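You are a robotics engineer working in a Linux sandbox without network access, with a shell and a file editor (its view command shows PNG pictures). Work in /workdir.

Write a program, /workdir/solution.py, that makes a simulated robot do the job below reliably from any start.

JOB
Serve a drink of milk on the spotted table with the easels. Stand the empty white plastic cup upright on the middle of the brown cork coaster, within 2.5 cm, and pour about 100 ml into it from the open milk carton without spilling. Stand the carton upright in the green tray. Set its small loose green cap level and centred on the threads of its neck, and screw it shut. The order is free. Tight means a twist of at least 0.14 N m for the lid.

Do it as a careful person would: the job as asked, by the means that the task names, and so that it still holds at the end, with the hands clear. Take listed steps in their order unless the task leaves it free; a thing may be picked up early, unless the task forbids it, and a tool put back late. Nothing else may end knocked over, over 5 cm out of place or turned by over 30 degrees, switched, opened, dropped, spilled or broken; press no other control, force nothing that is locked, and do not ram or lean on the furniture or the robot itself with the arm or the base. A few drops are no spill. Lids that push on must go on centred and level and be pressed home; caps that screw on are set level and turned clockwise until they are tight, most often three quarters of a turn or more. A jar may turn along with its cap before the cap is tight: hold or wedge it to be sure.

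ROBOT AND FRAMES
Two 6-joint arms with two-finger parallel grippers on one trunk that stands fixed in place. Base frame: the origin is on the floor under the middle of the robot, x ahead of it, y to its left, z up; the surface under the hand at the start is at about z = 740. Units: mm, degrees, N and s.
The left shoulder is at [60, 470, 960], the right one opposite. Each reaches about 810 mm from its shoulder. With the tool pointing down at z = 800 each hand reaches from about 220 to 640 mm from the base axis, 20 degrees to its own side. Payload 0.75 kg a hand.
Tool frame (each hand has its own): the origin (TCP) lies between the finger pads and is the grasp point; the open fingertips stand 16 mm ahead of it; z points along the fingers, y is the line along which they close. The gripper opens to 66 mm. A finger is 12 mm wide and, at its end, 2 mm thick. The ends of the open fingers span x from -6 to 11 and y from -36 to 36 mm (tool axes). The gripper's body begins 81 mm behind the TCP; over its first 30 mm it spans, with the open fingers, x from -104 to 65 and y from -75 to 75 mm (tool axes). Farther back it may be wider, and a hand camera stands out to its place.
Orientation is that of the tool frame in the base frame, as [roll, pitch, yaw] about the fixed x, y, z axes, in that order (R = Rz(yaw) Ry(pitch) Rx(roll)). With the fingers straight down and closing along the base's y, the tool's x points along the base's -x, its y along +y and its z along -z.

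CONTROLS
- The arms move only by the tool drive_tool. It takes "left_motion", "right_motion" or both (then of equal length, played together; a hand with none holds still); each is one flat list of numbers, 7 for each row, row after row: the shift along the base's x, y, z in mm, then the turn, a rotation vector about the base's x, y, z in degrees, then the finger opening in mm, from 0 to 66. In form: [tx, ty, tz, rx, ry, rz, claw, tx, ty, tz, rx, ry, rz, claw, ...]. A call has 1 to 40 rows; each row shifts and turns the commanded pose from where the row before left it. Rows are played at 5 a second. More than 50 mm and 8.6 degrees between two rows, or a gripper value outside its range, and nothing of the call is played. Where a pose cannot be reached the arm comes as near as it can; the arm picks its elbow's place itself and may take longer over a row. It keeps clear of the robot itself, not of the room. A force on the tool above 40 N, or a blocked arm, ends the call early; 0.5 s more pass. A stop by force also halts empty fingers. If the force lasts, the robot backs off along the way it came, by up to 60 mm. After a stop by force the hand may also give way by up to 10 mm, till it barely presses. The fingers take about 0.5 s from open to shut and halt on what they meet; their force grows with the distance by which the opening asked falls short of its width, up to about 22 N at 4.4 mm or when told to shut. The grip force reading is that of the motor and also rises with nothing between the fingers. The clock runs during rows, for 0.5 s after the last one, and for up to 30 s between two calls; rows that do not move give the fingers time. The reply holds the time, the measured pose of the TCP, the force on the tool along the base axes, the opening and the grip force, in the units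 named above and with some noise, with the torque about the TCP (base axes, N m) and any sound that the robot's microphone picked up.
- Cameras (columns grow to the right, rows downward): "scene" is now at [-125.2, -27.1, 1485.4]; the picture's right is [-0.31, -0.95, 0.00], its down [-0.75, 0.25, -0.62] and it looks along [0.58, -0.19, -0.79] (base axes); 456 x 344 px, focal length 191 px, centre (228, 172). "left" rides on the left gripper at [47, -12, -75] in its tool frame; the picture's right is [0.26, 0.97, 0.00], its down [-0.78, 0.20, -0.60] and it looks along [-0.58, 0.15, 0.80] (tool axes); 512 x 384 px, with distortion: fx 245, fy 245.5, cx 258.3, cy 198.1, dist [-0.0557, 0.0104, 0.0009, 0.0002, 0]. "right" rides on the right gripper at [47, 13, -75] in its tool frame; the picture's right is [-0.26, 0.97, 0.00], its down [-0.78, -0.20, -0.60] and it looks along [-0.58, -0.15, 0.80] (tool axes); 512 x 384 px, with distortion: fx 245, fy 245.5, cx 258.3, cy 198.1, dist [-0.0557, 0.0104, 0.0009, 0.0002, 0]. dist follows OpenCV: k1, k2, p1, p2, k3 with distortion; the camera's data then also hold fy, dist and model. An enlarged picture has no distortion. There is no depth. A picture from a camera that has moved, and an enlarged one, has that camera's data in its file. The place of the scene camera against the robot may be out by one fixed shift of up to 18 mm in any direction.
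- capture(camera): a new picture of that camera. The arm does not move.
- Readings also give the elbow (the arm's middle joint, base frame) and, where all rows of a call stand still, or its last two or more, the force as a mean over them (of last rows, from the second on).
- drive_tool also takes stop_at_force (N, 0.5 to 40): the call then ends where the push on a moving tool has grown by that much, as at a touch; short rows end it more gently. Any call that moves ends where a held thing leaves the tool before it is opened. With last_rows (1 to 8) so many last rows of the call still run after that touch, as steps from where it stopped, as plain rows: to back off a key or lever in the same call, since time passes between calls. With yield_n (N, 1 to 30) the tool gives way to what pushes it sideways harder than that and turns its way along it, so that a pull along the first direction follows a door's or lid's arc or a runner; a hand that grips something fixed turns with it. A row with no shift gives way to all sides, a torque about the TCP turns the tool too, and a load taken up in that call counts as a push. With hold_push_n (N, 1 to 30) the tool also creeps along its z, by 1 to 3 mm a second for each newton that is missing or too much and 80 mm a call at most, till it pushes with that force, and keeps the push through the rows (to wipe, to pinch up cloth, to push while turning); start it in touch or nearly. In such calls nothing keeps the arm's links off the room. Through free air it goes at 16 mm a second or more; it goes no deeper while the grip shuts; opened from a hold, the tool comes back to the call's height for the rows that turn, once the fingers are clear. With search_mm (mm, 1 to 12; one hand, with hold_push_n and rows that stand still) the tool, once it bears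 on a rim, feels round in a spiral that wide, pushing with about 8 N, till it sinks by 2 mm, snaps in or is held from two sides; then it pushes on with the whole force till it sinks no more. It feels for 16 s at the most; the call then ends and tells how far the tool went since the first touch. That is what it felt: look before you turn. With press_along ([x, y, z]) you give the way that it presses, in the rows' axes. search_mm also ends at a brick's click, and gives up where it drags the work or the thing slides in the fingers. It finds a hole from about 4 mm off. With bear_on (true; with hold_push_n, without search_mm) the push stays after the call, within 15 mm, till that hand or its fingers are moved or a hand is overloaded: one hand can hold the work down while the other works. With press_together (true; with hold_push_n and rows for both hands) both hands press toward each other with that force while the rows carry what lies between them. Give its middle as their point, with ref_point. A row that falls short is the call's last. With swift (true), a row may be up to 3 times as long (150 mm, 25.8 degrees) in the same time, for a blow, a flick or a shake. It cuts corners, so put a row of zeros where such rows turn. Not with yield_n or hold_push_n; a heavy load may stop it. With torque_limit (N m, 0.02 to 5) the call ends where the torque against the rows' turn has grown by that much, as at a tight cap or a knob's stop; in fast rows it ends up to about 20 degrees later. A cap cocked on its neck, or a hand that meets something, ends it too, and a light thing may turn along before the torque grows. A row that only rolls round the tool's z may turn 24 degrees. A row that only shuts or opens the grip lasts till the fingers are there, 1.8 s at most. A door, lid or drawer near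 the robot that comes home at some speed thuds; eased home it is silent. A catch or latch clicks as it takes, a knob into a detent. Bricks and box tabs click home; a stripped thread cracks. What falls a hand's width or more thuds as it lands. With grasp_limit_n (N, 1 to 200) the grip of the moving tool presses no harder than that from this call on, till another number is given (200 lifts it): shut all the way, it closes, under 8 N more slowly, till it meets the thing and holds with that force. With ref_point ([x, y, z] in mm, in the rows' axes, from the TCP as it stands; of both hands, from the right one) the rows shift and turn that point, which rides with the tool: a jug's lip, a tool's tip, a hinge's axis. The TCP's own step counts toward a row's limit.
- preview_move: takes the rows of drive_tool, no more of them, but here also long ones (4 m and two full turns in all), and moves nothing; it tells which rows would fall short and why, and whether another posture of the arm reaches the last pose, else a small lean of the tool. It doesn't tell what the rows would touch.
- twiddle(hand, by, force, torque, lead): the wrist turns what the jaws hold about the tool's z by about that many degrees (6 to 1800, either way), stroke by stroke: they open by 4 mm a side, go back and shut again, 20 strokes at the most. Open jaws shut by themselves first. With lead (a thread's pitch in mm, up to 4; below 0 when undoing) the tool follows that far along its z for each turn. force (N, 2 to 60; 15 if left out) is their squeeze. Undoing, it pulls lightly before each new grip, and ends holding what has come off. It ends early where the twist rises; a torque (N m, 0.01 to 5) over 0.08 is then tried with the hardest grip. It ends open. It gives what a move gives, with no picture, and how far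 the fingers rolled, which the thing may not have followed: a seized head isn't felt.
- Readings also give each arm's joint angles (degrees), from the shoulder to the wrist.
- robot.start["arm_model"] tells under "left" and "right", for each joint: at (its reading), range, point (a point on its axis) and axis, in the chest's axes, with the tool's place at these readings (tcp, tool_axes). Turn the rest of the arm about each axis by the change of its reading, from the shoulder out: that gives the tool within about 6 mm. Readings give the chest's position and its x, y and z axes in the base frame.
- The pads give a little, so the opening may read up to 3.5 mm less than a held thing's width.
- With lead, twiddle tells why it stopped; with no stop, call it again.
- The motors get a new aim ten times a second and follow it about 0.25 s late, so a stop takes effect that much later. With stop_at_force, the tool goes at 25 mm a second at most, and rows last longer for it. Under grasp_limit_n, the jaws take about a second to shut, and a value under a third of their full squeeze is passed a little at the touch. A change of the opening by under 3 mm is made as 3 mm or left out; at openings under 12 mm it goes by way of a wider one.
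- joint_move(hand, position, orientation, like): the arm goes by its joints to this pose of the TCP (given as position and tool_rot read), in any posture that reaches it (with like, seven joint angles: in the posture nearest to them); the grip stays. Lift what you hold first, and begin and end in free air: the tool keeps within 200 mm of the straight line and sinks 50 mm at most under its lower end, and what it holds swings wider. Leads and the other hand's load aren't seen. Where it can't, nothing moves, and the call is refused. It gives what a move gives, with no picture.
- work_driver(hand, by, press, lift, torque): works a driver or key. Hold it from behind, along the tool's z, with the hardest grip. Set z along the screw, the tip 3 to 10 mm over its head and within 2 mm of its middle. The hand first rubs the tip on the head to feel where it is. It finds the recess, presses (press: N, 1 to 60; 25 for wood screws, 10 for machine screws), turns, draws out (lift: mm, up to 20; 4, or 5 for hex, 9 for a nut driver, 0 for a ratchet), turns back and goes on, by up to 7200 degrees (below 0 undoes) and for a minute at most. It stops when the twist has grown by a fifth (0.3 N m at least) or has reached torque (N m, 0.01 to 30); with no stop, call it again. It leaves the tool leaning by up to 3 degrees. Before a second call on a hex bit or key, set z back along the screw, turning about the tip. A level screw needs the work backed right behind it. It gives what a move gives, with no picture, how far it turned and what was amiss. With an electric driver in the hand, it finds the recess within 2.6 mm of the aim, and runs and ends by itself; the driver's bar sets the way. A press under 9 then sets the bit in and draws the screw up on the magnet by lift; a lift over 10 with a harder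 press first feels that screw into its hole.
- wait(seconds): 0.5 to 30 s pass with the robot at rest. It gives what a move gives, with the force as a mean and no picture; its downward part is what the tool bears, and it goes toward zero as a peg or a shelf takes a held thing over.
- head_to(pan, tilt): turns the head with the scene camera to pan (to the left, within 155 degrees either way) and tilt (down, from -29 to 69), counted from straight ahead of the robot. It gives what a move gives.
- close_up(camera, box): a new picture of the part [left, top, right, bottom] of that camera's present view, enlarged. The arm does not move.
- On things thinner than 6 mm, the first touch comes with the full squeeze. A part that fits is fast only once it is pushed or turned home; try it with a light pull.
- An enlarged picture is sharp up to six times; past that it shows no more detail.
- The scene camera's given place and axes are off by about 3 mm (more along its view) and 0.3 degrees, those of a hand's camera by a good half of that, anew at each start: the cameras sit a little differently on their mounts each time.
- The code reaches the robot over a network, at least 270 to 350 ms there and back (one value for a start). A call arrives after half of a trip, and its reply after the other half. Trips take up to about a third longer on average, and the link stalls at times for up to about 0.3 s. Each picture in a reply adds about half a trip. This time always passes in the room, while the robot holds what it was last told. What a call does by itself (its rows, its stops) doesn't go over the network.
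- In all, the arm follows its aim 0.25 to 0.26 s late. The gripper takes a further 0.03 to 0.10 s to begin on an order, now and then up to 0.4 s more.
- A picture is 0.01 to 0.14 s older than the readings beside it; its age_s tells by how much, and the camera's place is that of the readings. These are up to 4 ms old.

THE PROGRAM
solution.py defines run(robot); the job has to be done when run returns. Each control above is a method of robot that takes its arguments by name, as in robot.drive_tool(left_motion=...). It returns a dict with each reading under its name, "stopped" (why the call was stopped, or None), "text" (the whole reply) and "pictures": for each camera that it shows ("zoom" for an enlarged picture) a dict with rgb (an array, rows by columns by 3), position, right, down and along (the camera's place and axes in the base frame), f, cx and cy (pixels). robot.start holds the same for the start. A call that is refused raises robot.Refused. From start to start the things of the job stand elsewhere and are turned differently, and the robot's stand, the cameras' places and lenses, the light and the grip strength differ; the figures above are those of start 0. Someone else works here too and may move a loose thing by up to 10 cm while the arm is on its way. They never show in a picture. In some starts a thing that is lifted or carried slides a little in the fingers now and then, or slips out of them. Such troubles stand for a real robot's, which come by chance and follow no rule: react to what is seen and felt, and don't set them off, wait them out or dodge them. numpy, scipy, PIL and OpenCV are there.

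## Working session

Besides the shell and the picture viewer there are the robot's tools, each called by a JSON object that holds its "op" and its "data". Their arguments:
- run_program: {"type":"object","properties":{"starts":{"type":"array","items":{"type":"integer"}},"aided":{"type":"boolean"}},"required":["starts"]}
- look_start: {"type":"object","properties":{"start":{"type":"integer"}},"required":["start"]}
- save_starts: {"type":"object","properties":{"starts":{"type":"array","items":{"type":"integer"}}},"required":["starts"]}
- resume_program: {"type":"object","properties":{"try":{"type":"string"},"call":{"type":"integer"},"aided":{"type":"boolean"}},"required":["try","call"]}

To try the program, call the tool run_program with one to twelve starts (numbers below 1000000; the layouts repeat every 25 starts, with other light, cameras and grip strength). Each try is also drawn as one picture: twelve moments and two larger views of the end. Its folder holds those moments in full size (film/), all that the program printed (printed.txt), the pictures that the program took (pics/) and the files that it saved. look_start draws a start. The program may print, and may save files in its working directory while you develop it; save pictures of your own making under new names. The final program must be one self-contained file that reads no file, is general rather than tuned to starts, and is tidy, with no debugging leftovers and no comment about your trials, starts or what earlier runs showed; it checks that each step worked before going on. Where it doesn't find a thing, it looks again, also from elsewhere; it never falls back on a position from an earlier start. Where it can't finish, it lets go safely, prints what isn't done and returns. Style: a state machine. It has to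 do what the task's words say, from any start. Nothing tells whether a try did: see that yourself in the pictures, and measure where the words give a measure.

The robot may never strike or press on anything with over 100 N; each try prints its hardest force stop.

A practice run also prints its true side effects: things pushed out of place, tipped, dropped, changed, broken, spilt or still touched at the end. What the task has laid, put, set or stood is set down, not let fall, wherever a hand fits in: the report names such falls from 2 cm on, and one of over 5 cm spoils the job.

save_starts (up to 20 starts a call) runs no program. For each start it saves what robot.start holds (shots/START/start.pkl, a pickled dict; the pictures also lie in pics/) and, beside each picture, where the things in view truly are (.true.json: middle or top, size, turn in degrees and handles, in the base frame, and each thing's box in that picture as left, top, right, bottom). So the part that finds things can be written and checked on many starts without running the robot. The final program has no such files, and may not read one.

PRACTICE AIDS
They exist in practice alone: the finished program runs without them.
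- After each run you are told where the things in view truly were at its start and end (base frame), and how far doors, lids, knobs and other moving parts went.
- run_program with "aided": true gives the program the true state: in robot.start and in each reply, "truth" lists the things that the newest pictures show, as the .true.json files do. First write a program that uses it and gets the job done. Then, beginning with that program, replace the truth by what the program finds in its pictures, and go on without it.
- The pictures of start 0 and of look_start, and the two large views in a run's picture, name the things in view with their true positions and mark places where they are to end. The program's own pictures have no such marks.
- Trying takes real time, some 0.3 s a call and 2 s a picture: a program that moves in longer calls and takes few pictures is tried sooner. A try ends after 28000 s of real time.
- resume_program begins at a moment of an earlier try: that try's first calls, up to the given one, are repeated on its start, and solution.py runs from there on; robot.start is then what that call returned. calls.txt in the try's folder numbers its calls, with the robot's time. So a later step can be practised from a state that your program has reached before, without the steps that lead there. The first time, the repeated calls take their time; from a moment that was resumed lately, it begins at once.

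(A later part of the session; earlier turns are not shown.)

```bash
cd /workdir; cat src/30_arm.py src/40_room.py
```

```text
# ---------------------------------------------------------------- arms

class Chain:
    """Kinematics of one arm: waist, shoulder, elbow, forearm roll, wrist pitch, wrist roll."""

    def __init__(self, model, chest):
        points = np.array(model["point"], float)
        self.shoulder = points[1] + chest
        self.sense = np.sign(model["axis"][0][2])
        self.upper = length(points[3] - points[1])
        self.fore = length(points[5] - points[3])
        self.hand = length(model["tcp"] - points[5])
        upper = (points[3] - points[1]) @ about_z(self.sense * model["at"][0])
        self.crook = np.degrees(np.arctan2(upper[0], upper[2])) - model["at"][1]
        self.low, self.high = np.delete(np.array(model["range"], float), 2, 0).T

    def frames(self, q):
        """Elbow, wrist and tool pose."""
        waist = about_z(self.sense * q[0])
        elbow = self.shoulder + self.upper * waist @ about_y(q[1] + self.crook)[:, 2]
        fore = waist @ about_y(q[1] + q[2])
        wrist = elbow + self.fore * fore[:, 2]
        R = fore @ about_z(self.sense * q[3]) @ about_y(q[4]) @ about_z(self.sense * q[5])
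        return elbow, wrist, Pose(wrist + self.hand * R[:, 2], R)

    def tool(self, q):
        return self.frames(q)[2]

    def postures(self, pose):
        """The elbow-up joint angles for a tool pose, with the wrist either way round."""
        wrist = pose.p - self.hand * pose.R[:, 2] - self.shoulder
        span = length(wrist)
        if not abs(self.upper - self.fore) < span < self.upper + self.fore:
            return []
        lean = np.degrees(np.arctan2(length(wrist[:2]), wrist[2]))
        upper = lean - np.degrees(np.arccos((self.upper ** 2 + span ** 2 - self.fore ** 2) / (2 * self.upper * span)))
        fore = lean + np.degrees(np.arccos((self.fore ** 2 + span ** 2 - self.upper ** 2) / (2 * self.fore * span)))
        waist = heading_of(wrist)
        M = (about_z(waist) @ about_y(fore)).T @ pose.R
        pitch = np.degrees(np.arccos(np.clip(M[2, 2], -1, 1)))
        roll, spin = heading_of(M[:, 2]), heading_of((-M[2, 0], M[2, 1]))
        arm = [self.sense * waist, upper - self.crook, fore - upper + self.crook]
        return [np.array(arm + [wrap(self.sense * (roll + flip)), sign * pitch, wrap(self.sense * (spin + flip))])
                for flip, sign in ((0, 1), (180, -1))]

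    def solve(self, pose, near):
        options = [near + wrap(q - near) for q in self.postures(pose)]
        return min(options, key=lambda q: np.abs(q - near).sum()) if options else None


class Arm:
    """One arm, moved in true table coordinates.

    `error` holds what the readings lack (six joint offsets and a shift of the base), and is
    filtered from the cloth as the hand's camera sees it. `slack` and `PLAY` describe how far
    each soft joint trails its command, so that commands can lead by as much.
    """

    PLAY = np.array([0.2, 1.05, 0.5, 0.2, 0.25, 0.2])
    MARGIN = np.array([5.0, 5.0, 30.0, 5.0, 5.0, 5.0])
    FINGER = np.array([[3, 2, 11, 5], [2, 5, 0, 9], [0, 9, -18, 15], [-12, 14, -42, 17], [12, 14, -42, 17]], float)
    BODY = np.array([[x, y, -88, 22] for x in (-10, 10) for y in (-57, -28, 0, 28, 57)]
                    + [[52, -10, -84, 15], [52, 10, -84, 15], [35, 0, -98, 16], [-48, 0, -122, 18], [-72, 0, -116, 26],
                       [-91, 0, -112, 26], [0, 0, -128, 40], [0, 0, -165, 42], [0, 0, -200, 45]], float)

    def __init__(self, robot, side):
        self.robot, self.side = robot, side
        self.chain = Chain(robot.start["arm_model"][side], np.array(robot.start["chest position"], float))
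        self.error = np.zeros(9)
        self.spread = np.diag(np.array([1.1, 0.5, 0.6, 2.2, 1.6, 2.5, 15.0, 15.0, 3.0]) ** 2)
        self.slack, self.lead = np.zeros(6), np.zeros(6)
        self.read(robot.start)
        self.command = self.read_pose
        view = View(robot.start["pictures"][side])
        self.mount = self.given_mount = self.read_pose.inverse() @ view.pose
        fingers, share = FINGERS.fit(Pose(), [view.placed(self.mount)], (3, 3, 3, 0, 0, 0), (5, 3, 2, 1, 1))
        if share > 0.4:
            self.mount = self.mount.shifted(-fingers.p)
        self.sighted_at = None
        self.claw = 66.0
        self.load = None

    def read(self, reply):
        side = self.side
        self.read_pose = Pose(reply[side + "_position"],
                              Rotation.from_euler("xyz", reply[side + "_tool_rot"], degrees=True).as_matrix())
        coarse = np.delete(np.array(reply[side + "_joint angles"], float), 2)
        fine = self.chain.solve(self.read_pose, coarse)
        self.read_q = coarse if fine is None else np.clip(fine, coarse - 0.06, coarse + 0.06)
        self.opening = reply[side + "_opening"]
        self.twist = -np.dot(reply[side + "_ft_torque"], self.read_pose.R[:, 2])
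        self.time = reply["t"]

    @property
    def q(self):
        return self.read_q + self.error[:6]

    @property
    def pose(self):
        return self.tool(self.q)

    def tool(self, q):
        return self.chain.tool(q).shifted(self.error[6:])

    def sag(self, q):
        """By how much the command has to lead each joint against the arm's weight."""
        elbow, _, tool = self.chain.frames(q)
        outward = about_z(self.chain.sense * q[0])[:, 0]
        return self.slack + [0, -0.0028 * (tool.p - self.chain.shoulder) @ outward, -0.0012 * (tool.p - elbow) @ outward, 0, 0, 0]

    def balls(self, q, opening):
        """The arm as balls (x, y, z, radius): the fingers' come first."""
        elbow, wrist, tool = self.chain.frames(q)
        hand = np.r_[self.FINGER + (0, opening / 2, 0, 0), (self.FINGER + (0, opening / 2, 0, 0)) * (1, -1, 1, 1), self.BODY]
        parts = np.linspace(0, 0.85, 6)[:, None]
        links = np.r_[elbow + parts * (wrist - elbow), elbow + parts[1:4] * (self.chain.shoulder - elbow)]
        return np.c_[np.r_[tool.apply(hand[:, :3]), links] + self.error[6:], np.r_[hand[:, 3], [40.0] * len(links)]]

    def ease(self, path):
        """How many degrees the postures stay from the joints' limits and from a straight wrist."""
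        path = np.atleast_2d(path)
        return min((path - self.chain.low - self.MARGIN).min(), (self.chain.high - 5 - path).min(), abs(path[:, 4]).min() - 8)

    def postures(self, pose):
        return [q for q in self.chain.postures(pose.shifted(-self.error[6:])) if self.ease(q) > 0]

    def line(self, q, *poses, step=12.0):
        """Joint path from q along straight lines through the poses; None if the arm can't follow."""
        path = [q]
        for goal in poses:
            start = self.tool(path[-1])
            gap = start.gap(goal)
            count = int(max(length(gap[:3]) / step, length(gap[3:]) / (step / 3))) + 1
            for part in np.arange(1, count + 1) / count:
                q = self.chain.solve(start.towards(goal, part).shifted(-self.error[6:]), path[-1])
                if q is None or self.ease(q) < -3 or np.abs(q - path[-1]).max() > 1.6 * step:
                    return None
                path.append(q)
        return path

    # ---- sight

    def view(self, picture):
        """A hand picture, placed by the corrected readings."""
        view = View(picture)
        fresh = self.chain.solve(view.pose @ self.given_mount.inverse(), self.read_q)
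        if fresh is not None and np.abs(fresh - self.read_q).max() < 1.0:
            self.read_q = fresh
        return view.placed(self.pose @ self.mount)

    def sight(self, picture, cloth):
        """Corrects the readings by the cloth in a picture of the hand's camera; tells whether it could."""
        located = cloth.locate([self.view(picture)], *((6.0, 50.0) if self.sighted_at is None else (1.5, 14.0)))
        return located is not None and self.correct(*located)

    def correct(self, camera, spread):
        """Takes in the camera's true pose, unless it is far from what the readings allow."""
        known = self.spread
        if self.sighted_at is not None:
            moved = min(1.0, 0.15 + np.abs(self.read_q - self.sighted_at).max() / 25)
            known = known + np.diag((moved * np.array([0.2, 0.15, 0.15, 0.1, 0.15, 0.1, 0.8, 0.8, 0.8])) ** 2)
        before, H = self.error, np.zeros((6, 9))
        for _ in range(3):
            seen = self.pose @ self.mount
            H[:3, 6:] = np.eye(3)
            for i in range(6):
                H[:, i] = seen.gap(self.tool(self.q + 0.1 * np.eye(6)[i]) @ self.mount) / 0.1
            weight = np.linalg.inv(H @ known @ H.T + spread + np.diag([0.03] * 3 + [0.003] * 3))
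            miss = seen.gap(camera) + H @ (self.error - before)
            self.error = before + known @ H.T @ weight @ miss
        if miss @ weight @ miss > 60:
            self.error = before
            return False
        self.spread = known - known @ H.T @ weight @ H @ known
        self.sighted_at = self.read_q
        return True

    def align(self, shift):
        """Corrects the readings by a shift that a known thing shows."""
        self.error = self.error + np.r_[np.zeros(6), shift]
        self.spread[6:, 6:] += np.outer(shift, shift)

    # ---- motion

    def play_rows(self, rows, **options):
        reply = self.robot.drive_tool(**{self.side + "_motion": [float(x) for row in rows for x in row]}, **options)
        return self.take_reply(reply)

    def take_reply(self, reply):
        """After a stop, the robot's own aim is where the tool stands."""
        self.read(reply)
        if reply["stopped"]:
            self.command, self.lead = self.read_pose, np.zeros(6)
            raise Stopped(reply["stopped"])

    def drive(self, joints, sharp=6.0, free=True, **options):
        """Plays one row for each set of true joint angles, leading each joint through its friction.

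        In free air the lead is dropped at the end, lest the joints creep on, and what they fall short by is learned.
        """
        aims, last, lead = [], self.q, self.lead
        for q in joints:
            lead = np.clip(lead + sharp * (q - last), -self.PLAY, self.PLAY)
            aims.append(q - self.error[:6] + self.sag(q) + lead)
            last = q
        aims += [aims[-1]] * 2 + [aims[-1] - lead] * free
        poses = [self.command] + [self.chain.tool(aim) for aim in aims]
        self.play_rows([[*a.gap(b), self.claw] for a, b in zip(poses, poses[1:])], **options)
        self.command, self.lead = poses[-1], lead * (not free)
        if free:
            short = (last - self.q) * (np.abs(lead) > 0.9 * self.PLAY)
            self.slack = np.clip(self.slack + short - 0.5 * np.clip(short, -0.5, 0.5), -3, 3)

    def jump(self, q):
        """Goes by the joints to a posture in free air."""
        aim = q - self.error[:6] + self.sag(q)
        pose = self.chain.tool(aim)
        self.take_reply(self.robot.joint_move(
            hand=self.side, position=pose.p.tolist(), like=np.insert(aim, 2, 0.0).tolist(),
            orientation=Rotation.from_matrix(pose.R).as_euler("xyz", degrees=True).tolist()))
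        self.command, self.lead = pose, np.zeros(6)

    def follow(self, path, speed=1.0, **options):
        """Follows a joint path, starting and ending gently. Speed 1 is about 150 mm/s."""
        path = np.array([self.q, *path[1:]])
        poses = [self.tool(q) for q in path]
        gaps = np.array([a.gap(b) for a, b in zip(poses, poses[1:])])
        cost = np.max([length(gaps[:, :3]) / 30, length(gaps[:, 3:]) / 6, np.abs(np.diff(path, axis=0)).max(1) / 9], 0)
        along = np.r_[0, np.cumsum(cost / speed + 1e-6)]
        legs = np.linspace(0, along[-1], int(along[-1] / 30) + 2)
        for start, end in zip(legs, legs[1:]):
            count = int(end - start + min(5, 3 * np.sqrt(end - start))) + 1
            pace = np.minimum(np.minimum(np.arange(count), np.arange(count)[::-1]) + 1, 5)
            times = start + (end - start) * np.cumsum(pace) / pace.sum()
            self.drive(np.transpose([np.interp(times, along, joint) for joint in path.T]), **options)

    def go(self, *poses, speed=1.0, within=None, **options):
        """Takes the tool along straight lines through the poses."""
        path = self.line(self.q, *poses)
        if path is None:
            raise Trouble("the arm can't follow that way")
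        self.follow(path, speed, **options)
        if within:
            self.settle(poses[-1], within)

    def settle(self, goal, within, tries=6):
        """Nudges the joints through their friction until the tool stands at the goal."""
        for attempt in range(tries):
            gap = self.pose.gap(goal)
            q = self.chain.solve(goal.shifted(-self.error[6:]), self.q)
            if q is None or max(length(gap[:3]), length(gap[3:])) < within * (1 + 0.1 * attempt):
                return
            self.drive([np.where(np.abs(q - self.q) > (0.06, 0.06, 0.08, 0.15, 0.15, 0.4), q, self.q)], sharp=1e3)

    def relax(self):
        """Takes the command back to where the tool stands, so that it neither bears nor presses."""
        self.lead, self.slack = np.zeros(6), np.zeros(6)
        self.drive([self.q], free=False)

    def lower(self, distance, beyond):
        """Goes down until the hand or its load bears on something; tells whether it does."""
        start = self.pose
        for depth in distance + beyond * np.arange(1, 4):
            self.go(start.shifted(-depth * UP), speed=0.25, free=False)
            if depth - (start.p[2] - self.pose.p[2]) > 0.6 * beyond:
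                return True
        return False

    def roll(self, angle, **options):
        """Turns the tool about its own axis, and nothing else."""
        count = int(abs(angle) / 8) + 1
        step = self.command.R[:, 2] * angle / count
        self.play_rows([[0, 0, 0, *step, self.claw]] * count + [[0] * 6 + [self.claw]] * 2, **options)
        self.command = self.command.turned(count * step)

    def grip(self, opening, force=200):
        self.claw = opening
        self.play_rows([[0] * 6 + [opening]] * 3, grasp_limit_n=force)


# ---------------------------------------------------------------- the room

AMPLE, GOOD, FAIR, LEAST = 25.0, 14.0, 9.0, 2.0


class Room:
    """What the arms must keep clear of, as boxes with rounded upright edges."""

    def __init__(self, base):
        self.boxes = {"table": (Pose((600, 0, TABLE - 200)), (900, 2000, 200), 0),
                      "platform": (Pose(base + (-125, 0, 635)), (302, 700, 200), 0)}

    def put(self, kind, pose):
        if kind is TRAY:
            for x, y in ((1, 0), (-1, 0), (0, 1), (0, -1)):
                self.boxes[f"tray {x} {y}"] = (pose @ Pose((98 * x, 78 * y, 12.5)), (2 if x else 100, 2 if y else 80, 12.5), 0)
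        elif kind is not COASTER:
            self.boxes[kind.name] = (pose @ Pose((0, 0, kind.half[2])), kind.half, kind.half[0] * kind.round)
        if kind is CARTON:
            self.boxes["neck"] = (pose @ Pose((0, 0, CARTON_TOP)), (12, 12, NECK_TOP - CARTON_TOP), 12)

    def changed(self, kind, pose=None):
        """A copy of the room with one thing elsewhere, or gone."""
        room = copy.copy(self)
        room.boxes = {name: box for name, box in self.boxes.items() if name not in (kind.name, "neck" * (kind is CARTON))}
        if pose is not None:
            room.put(kind, pose)
        return room

    def put_easel(self, number, front, low, high):
        """A ledge with the frame behind it, a board that leans back from it, and a picture on the board."""
        middle, half = (low + high) / 2, (high - low) / 2
        board = Pose((front + 13, middle, TABLE + 25), about_y(34))
        self.boxes[f"frame {number}"] = (Pose((front + 170, middle, TABLE + 25)), (168, half, 28), 0)
        self.boxes[f"board {number}"] = (board @ Pose((25, 0, 190)), (25, half, 190), 0)
        self.boxes[f"picture {number}"] = (board @ Pose((0, np.sign(middle) * 85, 225)), (19, half, 225), 0)

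    def distances(self, balls, names):
        """How far each ball is from each of the named boxes."""
        poses, halves, rounds = zip(*(self.boxes[name] for name in names))
        rounds = np.array(rounds, float)[:, None]
        local = np.einsum("bnj,bji->bni", balls[:, :3] - np.array([pose.p for pose in poses])[:, None],
                          np.array([pose.R for pose in poses]))
        out = np.abs(local) - np.array(halves, float)[:, None]
        flat = out[..., :2] + rounds[..., None]
        out = np.stack([length(np.maximum(flat, 0)) + np.minimum(flat.max(-1), 0) - rounds, out[..., 2]], -1)
        return length(np.maximum(out, 0)) + np.minimum(out.max(-1), 0) - balls[:, 3]

    def gaps(self, arm, path, opening=66.0, load=None, near=(), other=None):
        """Least distance, at each posture of a path, to the boxes and to the `other` arm's balls.

        The fingers and the load may come `near` the named boxes.
        """
        names = list(self.boxes)
        balls = np.array([arm.balls(q, opening) for q in path])
        exempt = np.arange(balls.shape[1]) < 2 * len(arm.FINGER)
        if load is not None:
            carried = np.array([np.c_[arm.tool(q).apply(load), np.zeros(len(load))] for q in path])
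            balls, exempt = np.concatenate([balls, carried], 1), np.r_[exempt, [True] * len(load)]
        gaps = self.distances(balls.reshape(-1, 4), names).reshape(len(names), len(path), -1)
        least = np.where((np.isin(names, near)[:, None] & exempt)[:, None], np.inf, gaps).min((0, 2))
        if other is not None:
            ours = balls[:, :, None]
            least = np.minimum(least, (length(ours[..., :3] - other[:, :3]) - ours[..., 3] - other[:, 3]).min((1, 2)) - 10)
        return least

    def merit(self, arm, path, *args, **options):
        """How much room a path leaves, to things and to the arm's limits; the scale is mm."""
        if path is None:
            return -np.inf
        return min(self.gaps(arm, path, *args, **options).min(), 2 * arm.ease(path), AMPLE)

    def route(self, arm, goal, other, margin=30.0):
        """Postures, joined by straight joint moves, that take an empty hand to the goal posture; or None.

        Two trees grow from the ends towards random postures and each other. Near the ends, less room is asked.
        """
        ends = np.array([arm.q, goal])
        room_at_ends = self.gaps(arm, ends, arm.claw, other=other) - 2
        tools = np.array([arm.tool(q).p for q in ends])

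        def reach(start, end):
            """The part of a straight move that is free."""
            path = np.linspace(start, end, int(np.abs(end - start).max() / 2.5) + 2)
            away = length(np.array([arm.tool(q).p for q in path])[:, None] - tools)
            need = np.minimum(margin, (room_at_ends + 0.12 * away).min(1))
            blocked = np.r_[False, self.gaps(arm, path[1:], arm.claw, other=other) < need[1:], True]
            return path[np.argmax(blocked) - 1], not blocked[:-1].any()

        def grow(tree, target):
            branch = min(tree, key=lambda branch: length((branch[-1] - target) * (3, 3, 2, 1, 1, 0.5)))
            end, arrived = reach(branch[-1], target)
            tree.append(branch + [end])
            return arrived

        random = np.random.default_rng(0)
        low = np.maximum(ends.min(0) - (20, 40, 40, 20, 20, 20), arm.chain.low + arm.MARGIN)
        high = np.minimum(ends.max(0) + (20, 5, 10, 20, 20, 20), arm.chain.high - 5)
        trees = [[[q]] for q in ends]
        for attempt in range(500):
            ours, theirs = trees[attempt % 2], trees[1 - attempt % 2]
            if attempt:
                grow(ours, ours[0][0] + random.uniform(0.2, 1) * (random.uniform(low, high) - ours[0][0]))
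            if grow(theirs, ours[-1][-1]):
                break
        else:
            return None
        stops, route = trees[0][-1] + trees[1][-1][-2::-1], []
        while len(stops) > 1:
            stops = stops[next((i for i in range(len(stops) - 1, 1, -1) if reach(stops[0], stops[i])[1]), 1):]
            route.append(stops[0])
        return route


def surface(kind):
    """Points that stand for a carried thing."""
    half_x, half_y, half_z = kind.half
    if kind.round:
        return np.r_[circle(half_x, 2 * half_z, 12), circle(0.7 * half_x, 0, 8)]
    ring = np.r_[rectangle(half_x, half_y), rectangle(half_x / 3, half_y), [[half_x, 0, 0], [-half_x, 0, 0]]]
    return np.concatenate([ring + z * UP for z in np.linspace(0, 2 * half_z, 8)])
```

```bash
cd /workdir; cat src/45_milk.py src/50_plan.py; cat exp/dev.py tools/b.sh tools/pl.py
```

```text
# ---------------------------------------------------------------- the milk in the cup

def wall_radius(height):
    return 22.0 + 12.0 * height / CUP_HEIGHT


def volume_at(level):
    """Millilitres that fill the cup to a height above its foot."""
    floor = 2.0
    low, high = wall_radius(floor), wall_radius(level)
    return np.pi / 3000 * max(level - floor, 0) * (low ** 2 + low * high + high ** 2)


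def far_wall(cup, eye, heights):
    """Points on the part of the inner wall that faces the eye, in rows of equal height."""
    angles = np.radians(heading_of(cup.p - eye) + np.linspace(-40, 40, 41))
    radii = wall_radius(heights)[:, None]
    return cup.p + np.stack([radii * np.cos(angles), radii * np.sin(angles), heights[:, None] + 0 * angles], -1)


class Gauge:
    """Reads the milk's level on the cup's far wall, against a picture of the empty cup."""

    HEIGHTS = np.arange(76, 2, -0.5)

    def __init__(self, cup, view):
        self.empty = self.unroll(cup, view, ())[0]

    def unroll(self, cup, view, hiders):
        """The wall's brightness by height and angle, and where it is in sight."""
        eye = view.pose.p
        wall = far_wall(cup, eye, self.HEIGHTS)
        pixels = view.project(wall)
        at_rim = view.on_level(pixels, cup.p[2] + CUP_HEIGHT)
        colour = view.sample(pixels)
        seen = (length((at_rim - cup.p)[..., :2]) < CUP_RADIUS - 2.5) & ~hidden(view, wall, hiders) & (colour.max(-1) > 35)
        return cv2.GaussianBlur(logs(colour).mean(-1), (0, 0), 1.5), seen

    def read(self, cup, view, hiders):
        """Millilitres in the cup; 0 while no level shows."""
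        light, seen = self.unroll(cup, view, hiders)
        change = light - self.empty
        rise = np.ma.masked_array(change[6:] - change[:-6], ~(seen[6:] & seen[:-6]))
        edge = np.where(rise.count(1) >= 10, np.ma.median(rise, 1).filled(0), 0)
        row = np.argmax(edge)
        return volume_at(self.HEIGHTS[row + 3]) if edge[row] > 0.07 else 0.0


# ---------------------------------------------------------------- planning

class Grasp:
    """A way to hold a thing: the tool's pose and the way out in the thing's frame, and what the fingers do."""

    def __init__(self, kind, tool, way, opening, force, widths, penalty=0.0):
        self.kind, self.tool, self.way = kind, tool, np.array(way, float)
        self.opening, self.force, self.widths, self.penalty = opening, force, widths, penalty
        self.before = tool.shifted(way)

    def holds(self, opening):
        return self.widths[0] < opening < self.widths[1]


def rim_grasp(side, pitch, flipped):
    tool = Pose((0, side * 33.2, 71), turn([-side * 8.4, 0, 0]) @ aimed((0, 0, 0), 0, pitch, flipped).R)
    return Grasp(CUP, tool, -55 * tool.R[:, 2], 32, 8, (0.8, 12), 0.2 * (80 - pitch) + 2 * (not flipped))


TOP_GRASPS = [Grasp(CARTON, aimed((0, 0, 165), 0, pitch, flipped), (0, 0, 65), 66, 200, (54, 63.5), penalty)
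              for pitch, flipped, penalty in ((72, True, 0), (88, True, 1), (88, False, 2), (55, True, 2), (38, True, 5))]
SIDE_GRASPS = [Grasp(CARTON, aimed((-7, 0, 97), 0, pitch), (-62, 0, 15), 66, 200, (54, 63.5), 0.1 * pitch) for pitch in (5, 17, 29)]
RIM_GRASPS = [rim_grasp(*choice) for choice in product((1, -1), (80, 62), (True, False))]
CAP_GRASPS = [Grasp(CAP, aimed((0, 0, 17.5), 0, 90), (0, 0, 40), 44, 15, (22, 30))]

Pick = namedtuple("Pick", "merit arm grasp pose before at")
Carry = namedtuple("Carry", "merit poses end")
Pour = namedtuple("Pour", "merit heading side ready")

READY_TILT, LAST_TILT = 55.0, 110.0
BENDS = [(0, 0.5), (70, 0.5), (-70, 0.5), (0, 0.15), (0, 0.85), (140, 0.5), (-140, 0.5)]
CARTON_SKIN = np.concatenate([np.linspace(a, b, 12) for z in (0, *range(112, 193, 8))
                              for a, b in zip(rectangle(45, 30.5, z), np.roll(rectangle(45, 30.5, z), 1, 0))])


def best_of(options, enough=GOOD):
    """The first option that is good enough, else the best that will do at all, else None."""
    best = None
    for option in options:
        if option is not None and option[0] > (best[0] if best else LEAST):
            best = option
            if option[0] >= enough:
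                break
    return best


def plan_picks(room, arms, pose, grasps):
    """All ways to take a thing where it stands, the best first. `pose` in each is turned to suit the grasp."""
    kind, picks = grasps[0].kind, []
    for arm, grasp, yaw in product(arms, grasps, range(0, 360, 20 if kind.round else 180)):
        thing = pose @ Pose(R=about_z(yaw))
        for q in arm.postures(thing @ grasp.before):
            path = arm.line(q, thing @ grasp.tool, step=24)
            merit = room.merit(arm, path, grasp.opening, near=(kind.name, "neck", "table"))
            if merit > LEAST:
                picks.append(Pick(merit, arm, grasp, thing, q, path[-1]))
    return sorted(picks, key=lambda pick: pick.grasp.penalty - pick.merit - 0.03 * pick.arm.ease(pick.at))


def plan_carry(room, arm, q, kind, hold, goal, other=None):
    """The lowest clear way for a held thing to a goal pose; `hold` is the tool's pose in the thing's frame."""
    ends, load = (arm.tool(q), goal @ hold), hold.local(surface(kind))
    across = np.cross(UP, ends[1].p - ends[0].p)
    across /= max(length(across), 1e-9)

    def ways():
        for height in (22, 45, 72, 108, 150):
            high, over = (end.shifted(max(0, TABLE + height - end.apply(load)[:, 2].min()) * UP) for end in ends)
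            rise = arm.line(q, high, step=24)
            for bend, turned in BENDS if rise and arm.postures(over) else ():
                middle = Pose((high.p + over.p) / 2 + bend * across, high.towards(over, turned).R)
                way = arm.line(rise[-1], middle, over, step=24)
                merit = room.merit(arm, way, 60, load, other=other)
                fall = merit > LEAST and arm.line(way[-1], ends[1], step=24)
                if fall:
                    merit = min(merit, room.merit(arm, rise + fall, 60, near=("table",), other=other))
                    yield Carry(merit, [high, middle, over], fall[-1])

    return best_of(ways(), GOOD + 2)


def in_tray(tray, carton, margin=0.0):
    return bool(np.all(np.abs(tray.local(CARTON.corners(carton))[:, :2]) < np.array([100, 80]) - margin))


def tray_spots(tray):
    """Poses for the carton that leave room to the tray's walls."""
    for yaw, x, y in product(range(0, 106, 15), (0, -25, 25), (0, -25, 25, -48, 48)):
        spot = standing(*(tray.p[:2] + (x, y)), TABLE + TRAY_FLOOR, yaw)
        if in_tray(tray, spot, 12):
            yield spot


def spout(cup, pour, tilt):
    """The tilted carton's pose: its lip over the cup, its body just clear of the rim and the table."""
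    R = about_z(pour.heading) @ about_y(tilt) @ about_z(-pour.side)
    lip = LIP_RADIUS * about_z(pour.side)[:, 0] + NECK_TOP * UP
    pose = Pose(cup.p - 8 * about_z(pour.heading)[:, 0] - R @ lip, R)
    points = pose.apply(CARTON_SKIN) - cup.p
    off_rim = np.maximum(length(points[:, :2]) - CUP_RADIUS - 6, 0)
    return pose.shifted(max(np.max(CUP_HEIGHT + 11 - 1.5 * off_rim - points[:, 2]), 22 - points[:, 2].min()) * UP)


def plan_pours(room, arm, hold, cup, scene):
    """All ways to tilt the carton over the cup with the milk's level in view, the best first."""
    load, pours = hold.local(surface(CARTON)), []
    wall = far_wall(cup, scene.pose.p, np.array([35.0, 52.0])).reshape(-1, 3)
    for heading, side in product(range(40, 290, 15), range(-90, 91, 30)):
        pour = Pour(0, heading, side, None)
        for q in arm.postures(spout(cup, pour, READY_TILT) @ hold):
            poses = [spout(cup, pour, tilt) for tilt in (75, 92, LAST_TILT)]
            if np.any([hidden(scene, wall, [CARTON.corners(pose, 4)]) for pose in poses], 0).mean() > 0.4:
                break
            path = arm.line(q, *[pose @ hold for pose in poses], step=24)
            merit = room.merit(arm, path, 60, load, near=("cup",))
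            if merit > LEAST:
                blocked = np.any([hidden(scene, wall, [CARTON.corners(pose, 4)]) for pose in poses], 0)
                for balls in (arm.balls(q, 60) for q in (path[-1], path[-5])):
                    off = np.cross(balls[:, None, :3] - scene.pose.p, unit(wall - scene.pose.p))
                    blocked |= np.any(length(off) < balls[:, 3:] + 3, 0)
                pours.append(Pour(min(merit, AMPLE - 45 * blocked.mean()), heading, side, q))
    return sorted((pour for pour in pours if pour.merit > LEAST), key=lambda pour: -pour.merit - 0.04 * abs(pour.side))


def plan_way_to_pour(room, arm, q, hold, cup, pours):
    """The best of the pours that the carton can be carried to from posture q, as (merit, pour, carry), or None."""
    def ways():
        for pour in [pour for pour in pours if pour.ready[4] * q[4] > 0][:5]:
            carry = plan_carry(room, arm, q, CARTON, hold, spout(cup, pour, READY_TILT))
            if carry and np.abs(carry.end - pour.ready).max() < 5:
                yield min(pour.merit, carry.merit), pour, carry

    return best_of(ways())


def plan_serving(room, arm, spots, cup, scene, reach=lambda spot: (AMPLE,)):
    """A side pick of the carton, at one of the spots, that leads to a pour: (merit, pick, how it gets there), or None."""
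    empty = room.changed(CARTON)
    pours = {grasp: plan_pours(empty, arm, grasp.tool, cup, scene) for grasp in SIDE_GRASPS}

    def promise(pick):
        return min(pick.merit, max((pour.merit for pour in pours[pick.grasp] if pour.ready[4] * pick.at[4] > 0), default=0))

    def ways():
        picks = [pick for spot in spots for pick in plan_picks(room.changed(CARTON, spot), [arm], spot, SIDE_GRASPS) if promise(pick)]
        for pick in sorted(picks, key=lambda pick: pick.grasp.penalty - promise(pick) - 0.03 * arm.ease(pick.at)):
            move = reach(pick.pose)
            if move:
                way = plan_way_to_pour(empty, arm, pick.at, pick.grasp.tool, cup, pours[pick.grasp])
                yield way and (min(pick.merit, move[0], way[0]), pick, move)

    return best_of(islice(ways(), 15))


def plan_move(room, picks, goals):
    """The best pick and the goal to which it carries a thing, as (merit, pick, goal), or None."""
    def ways():
        for pick in picks:
            arm, grasp, empty = pick.arm, pick.grasp, room.changed(pick.grasp.kind)
            for goal in goals(pick.pose):
                for q in arm.postures(goal @ grasp.before):
                    merit = empty.merit(arm, arm.line(q, goal @ grasp.tool, step=24), near=("table",))
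                    if merit > LEAST and q[4] * pick.at[4] > 0:
                        carry = plan_carry(empty, arm, pick.at, grasp.kind, grasp.tool, goal)
                        yield carry and (min(pick.merit, carry.merit, merit), pick, goal)

    return best_of(islice(ways(), 8))


def plan_staging(room, arms, at, cup, scene):
    """A move of the carton into the tray, best to where the right hand can take it to pour: (merit, pick, goal), or None."""
    picks = plan_picks(room, arms, at[CARTON], TOP_GRASPS)
    spots = list(tray_spots(at[TRAY]))
    serving = plan_serving(room.changed(CUP, cup), arms[0], spots, cup, scene,
                           lambda spot: plan_move(room, picks, lambda _: (spot, spot @ Pose(R=about_z(180)))))
    if serving and serving[0] > FAIR:
        return serving[2]
    anywhere = plan_move(room, picks, lambda _: (spot @ Pose(R=about_z(yaw)) for spot in spots for yaw in (0, 120, 180, 300)
                                                 if in_tray(at[TRAY], spot @ Pose(R=about_z(yaw)), 12)))
    return serving[2] if serving and (anywhere is None or in_tray(at[TRAY], at[CARTON])) else anywhere

import pickle as _pickle, time as _time
np.set_printoptions(precision=1,suppress=True,linewidth=220)
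class Logged:
    def __init__(s,robot):
        s._r=robot; s.start=robot.start; s.Refused=robot.Refused; s.log=[('start',robot.start)]; s.last=robot.start; s.n=0; s.tag=''; s.truth={}
        s._truth(robot.start)
    def _truth(s,r):
        for t in r.get('truth',[]): s.truth[t['name']]=t
    def __getattr__(s,name):
        def call(**k):
            r=getattr(s._r,name)(**k); s.n+=1; s._truth(r)
            if 'left_position' in r: s.last=r
            s.log.append((name,s.tag,k,r,None if 'left_position' in r else {a:b for a,b in s.last.items() if a!='pictures'}))
            if r.get('stopped'): print('   STOP',s.n,r['stopped'])
            for key in r:
                if 'sound' in key or 'heard' in key: print('   SOUND',s.n,key,r[key])
            return r
        return call
    def save(s): _pickle.dump(s.log,open('log.pkl','wb'))
def run(robot):
    robot=Logged(robot)
    try: main(robot)
    finally: robot.save()
import io as _io, base64 as _b64, zlib as _z
RESUME=None
def checkpoint(robot,name,obj):
    G={id(v):k for k,v in globals().items() if isinstance(v,(type,Shape))}
    class P(_pickle.Pickler):
        def persistent_id(s,o): return 'ROBOT' if o is robot else G.get(id(o))
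    P(open(f'cp_{robot.n}_{name}.pkl','wb')).dump((robot.n,obj)); print('checkpoint',robot.n,name)
def restore(robot):
    class U(_pickle.Unpickler):
        def persistent_load(s,k): return robot if k=='ROBOT' else globals()[k]
    robot.n,obj=U(_io.BytesIO(_z.decompress(_b64.b64decode(RESUME)))).load(); return obj
#!/bin/bash
cd /workdir; cat src/[0-8]*.py exp/dev.py "$@" > solution.py
python -c "
import runpy; d=runpy.run_path('solution.py'); assert 'run' in d and 'main' in d; print('built')"
python -m pyflakes solution.py 2>/dev/null | grep undefined
exec(open('/workdir/tools/lib.py').read())
sys.path.insert(0,'/workdir/tools'); from truth import truth,start
NAMES=dict(carton='long life milk carton',cup='plastic cup',coaster='cork coaster back',tray='finished work tray',cap='lid')
class Rb: pass
L0=load('015'); SC=View([p for p in pics(L0) if p[2]=='scene'][1][3])
def setup(s):
    r=Rb(); r.start=start(s); T=truth(s); L,R=Arm(r,'left'),Arm(r,'right'); room=Room(np.zeros(3)); at={}
    for k in (CARTON,CUP,TRAY,COASTER,CAP):
        t=T[NAMES[k.name]]; at[k]=standing(*t['centre'][:2],740,t['yaw']); room.put(k,at[k])
    d=at[CAP].p[:2]-[300,170]; room.put_easel(0,455+d[0],-60+d[1],420+d[1]); room.put_easel(1,425+d[0],-810+d[1],-330+d[1])
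    return L,R,room,at
def ds(p): return f'{p.arm.side[0]} g{[G.index(p.grasp) for G in (TOP_GRASPS,SIDE_GRASPS,RIM_GRASPS,CAP_GRASPS) if p.grasp in G][0]} y{p.pose.yaw:.0f} m{p.merit:.0f}'
if __name__=='__main__':
  for s in map(int,sys.argv[1:]) if len(sys.argv)>1 else range(25):
    L,R,room,at=setup(s); t0=time.time(); cup=at[COASTER].at_height(744); after=room.changed(CUP,cup)
    mv=plan_staging(room,[R,L],at,cup,SC); t1=time.time(); txt=''
    for i in range(2):
        if not mv: break
        at[CARTON]=mv[2]; room=room.changed(CARTON,mv[2]); sv=plan_serving(room.changed(CUP,cup),R,[mv[2]],cup,SC)
        txt+=f' stage {mv[0]:.0f} {ds(mv[1])} -> {(mv[2].p-at[TRAY].p)[:2].round()} serve {sv and (round(sv[0]),ds(sv[1]))}'
        if sv and sv[0]>FAIR: break
        mv=plan_staging(room,[R,L],at,cup,SC)
    m=plan_move(room,plan_picks(room,[R,L],at[CUP],RIM_GRASPS),lambda p:[standing(*cup.p,p.yaw+a) for a in (0,-40,40)])
    print(s,txt,'cup',m and (round(m[0]),ds(m[1])),round(t1-t0),round(time.time()-t1),flush=True)
```

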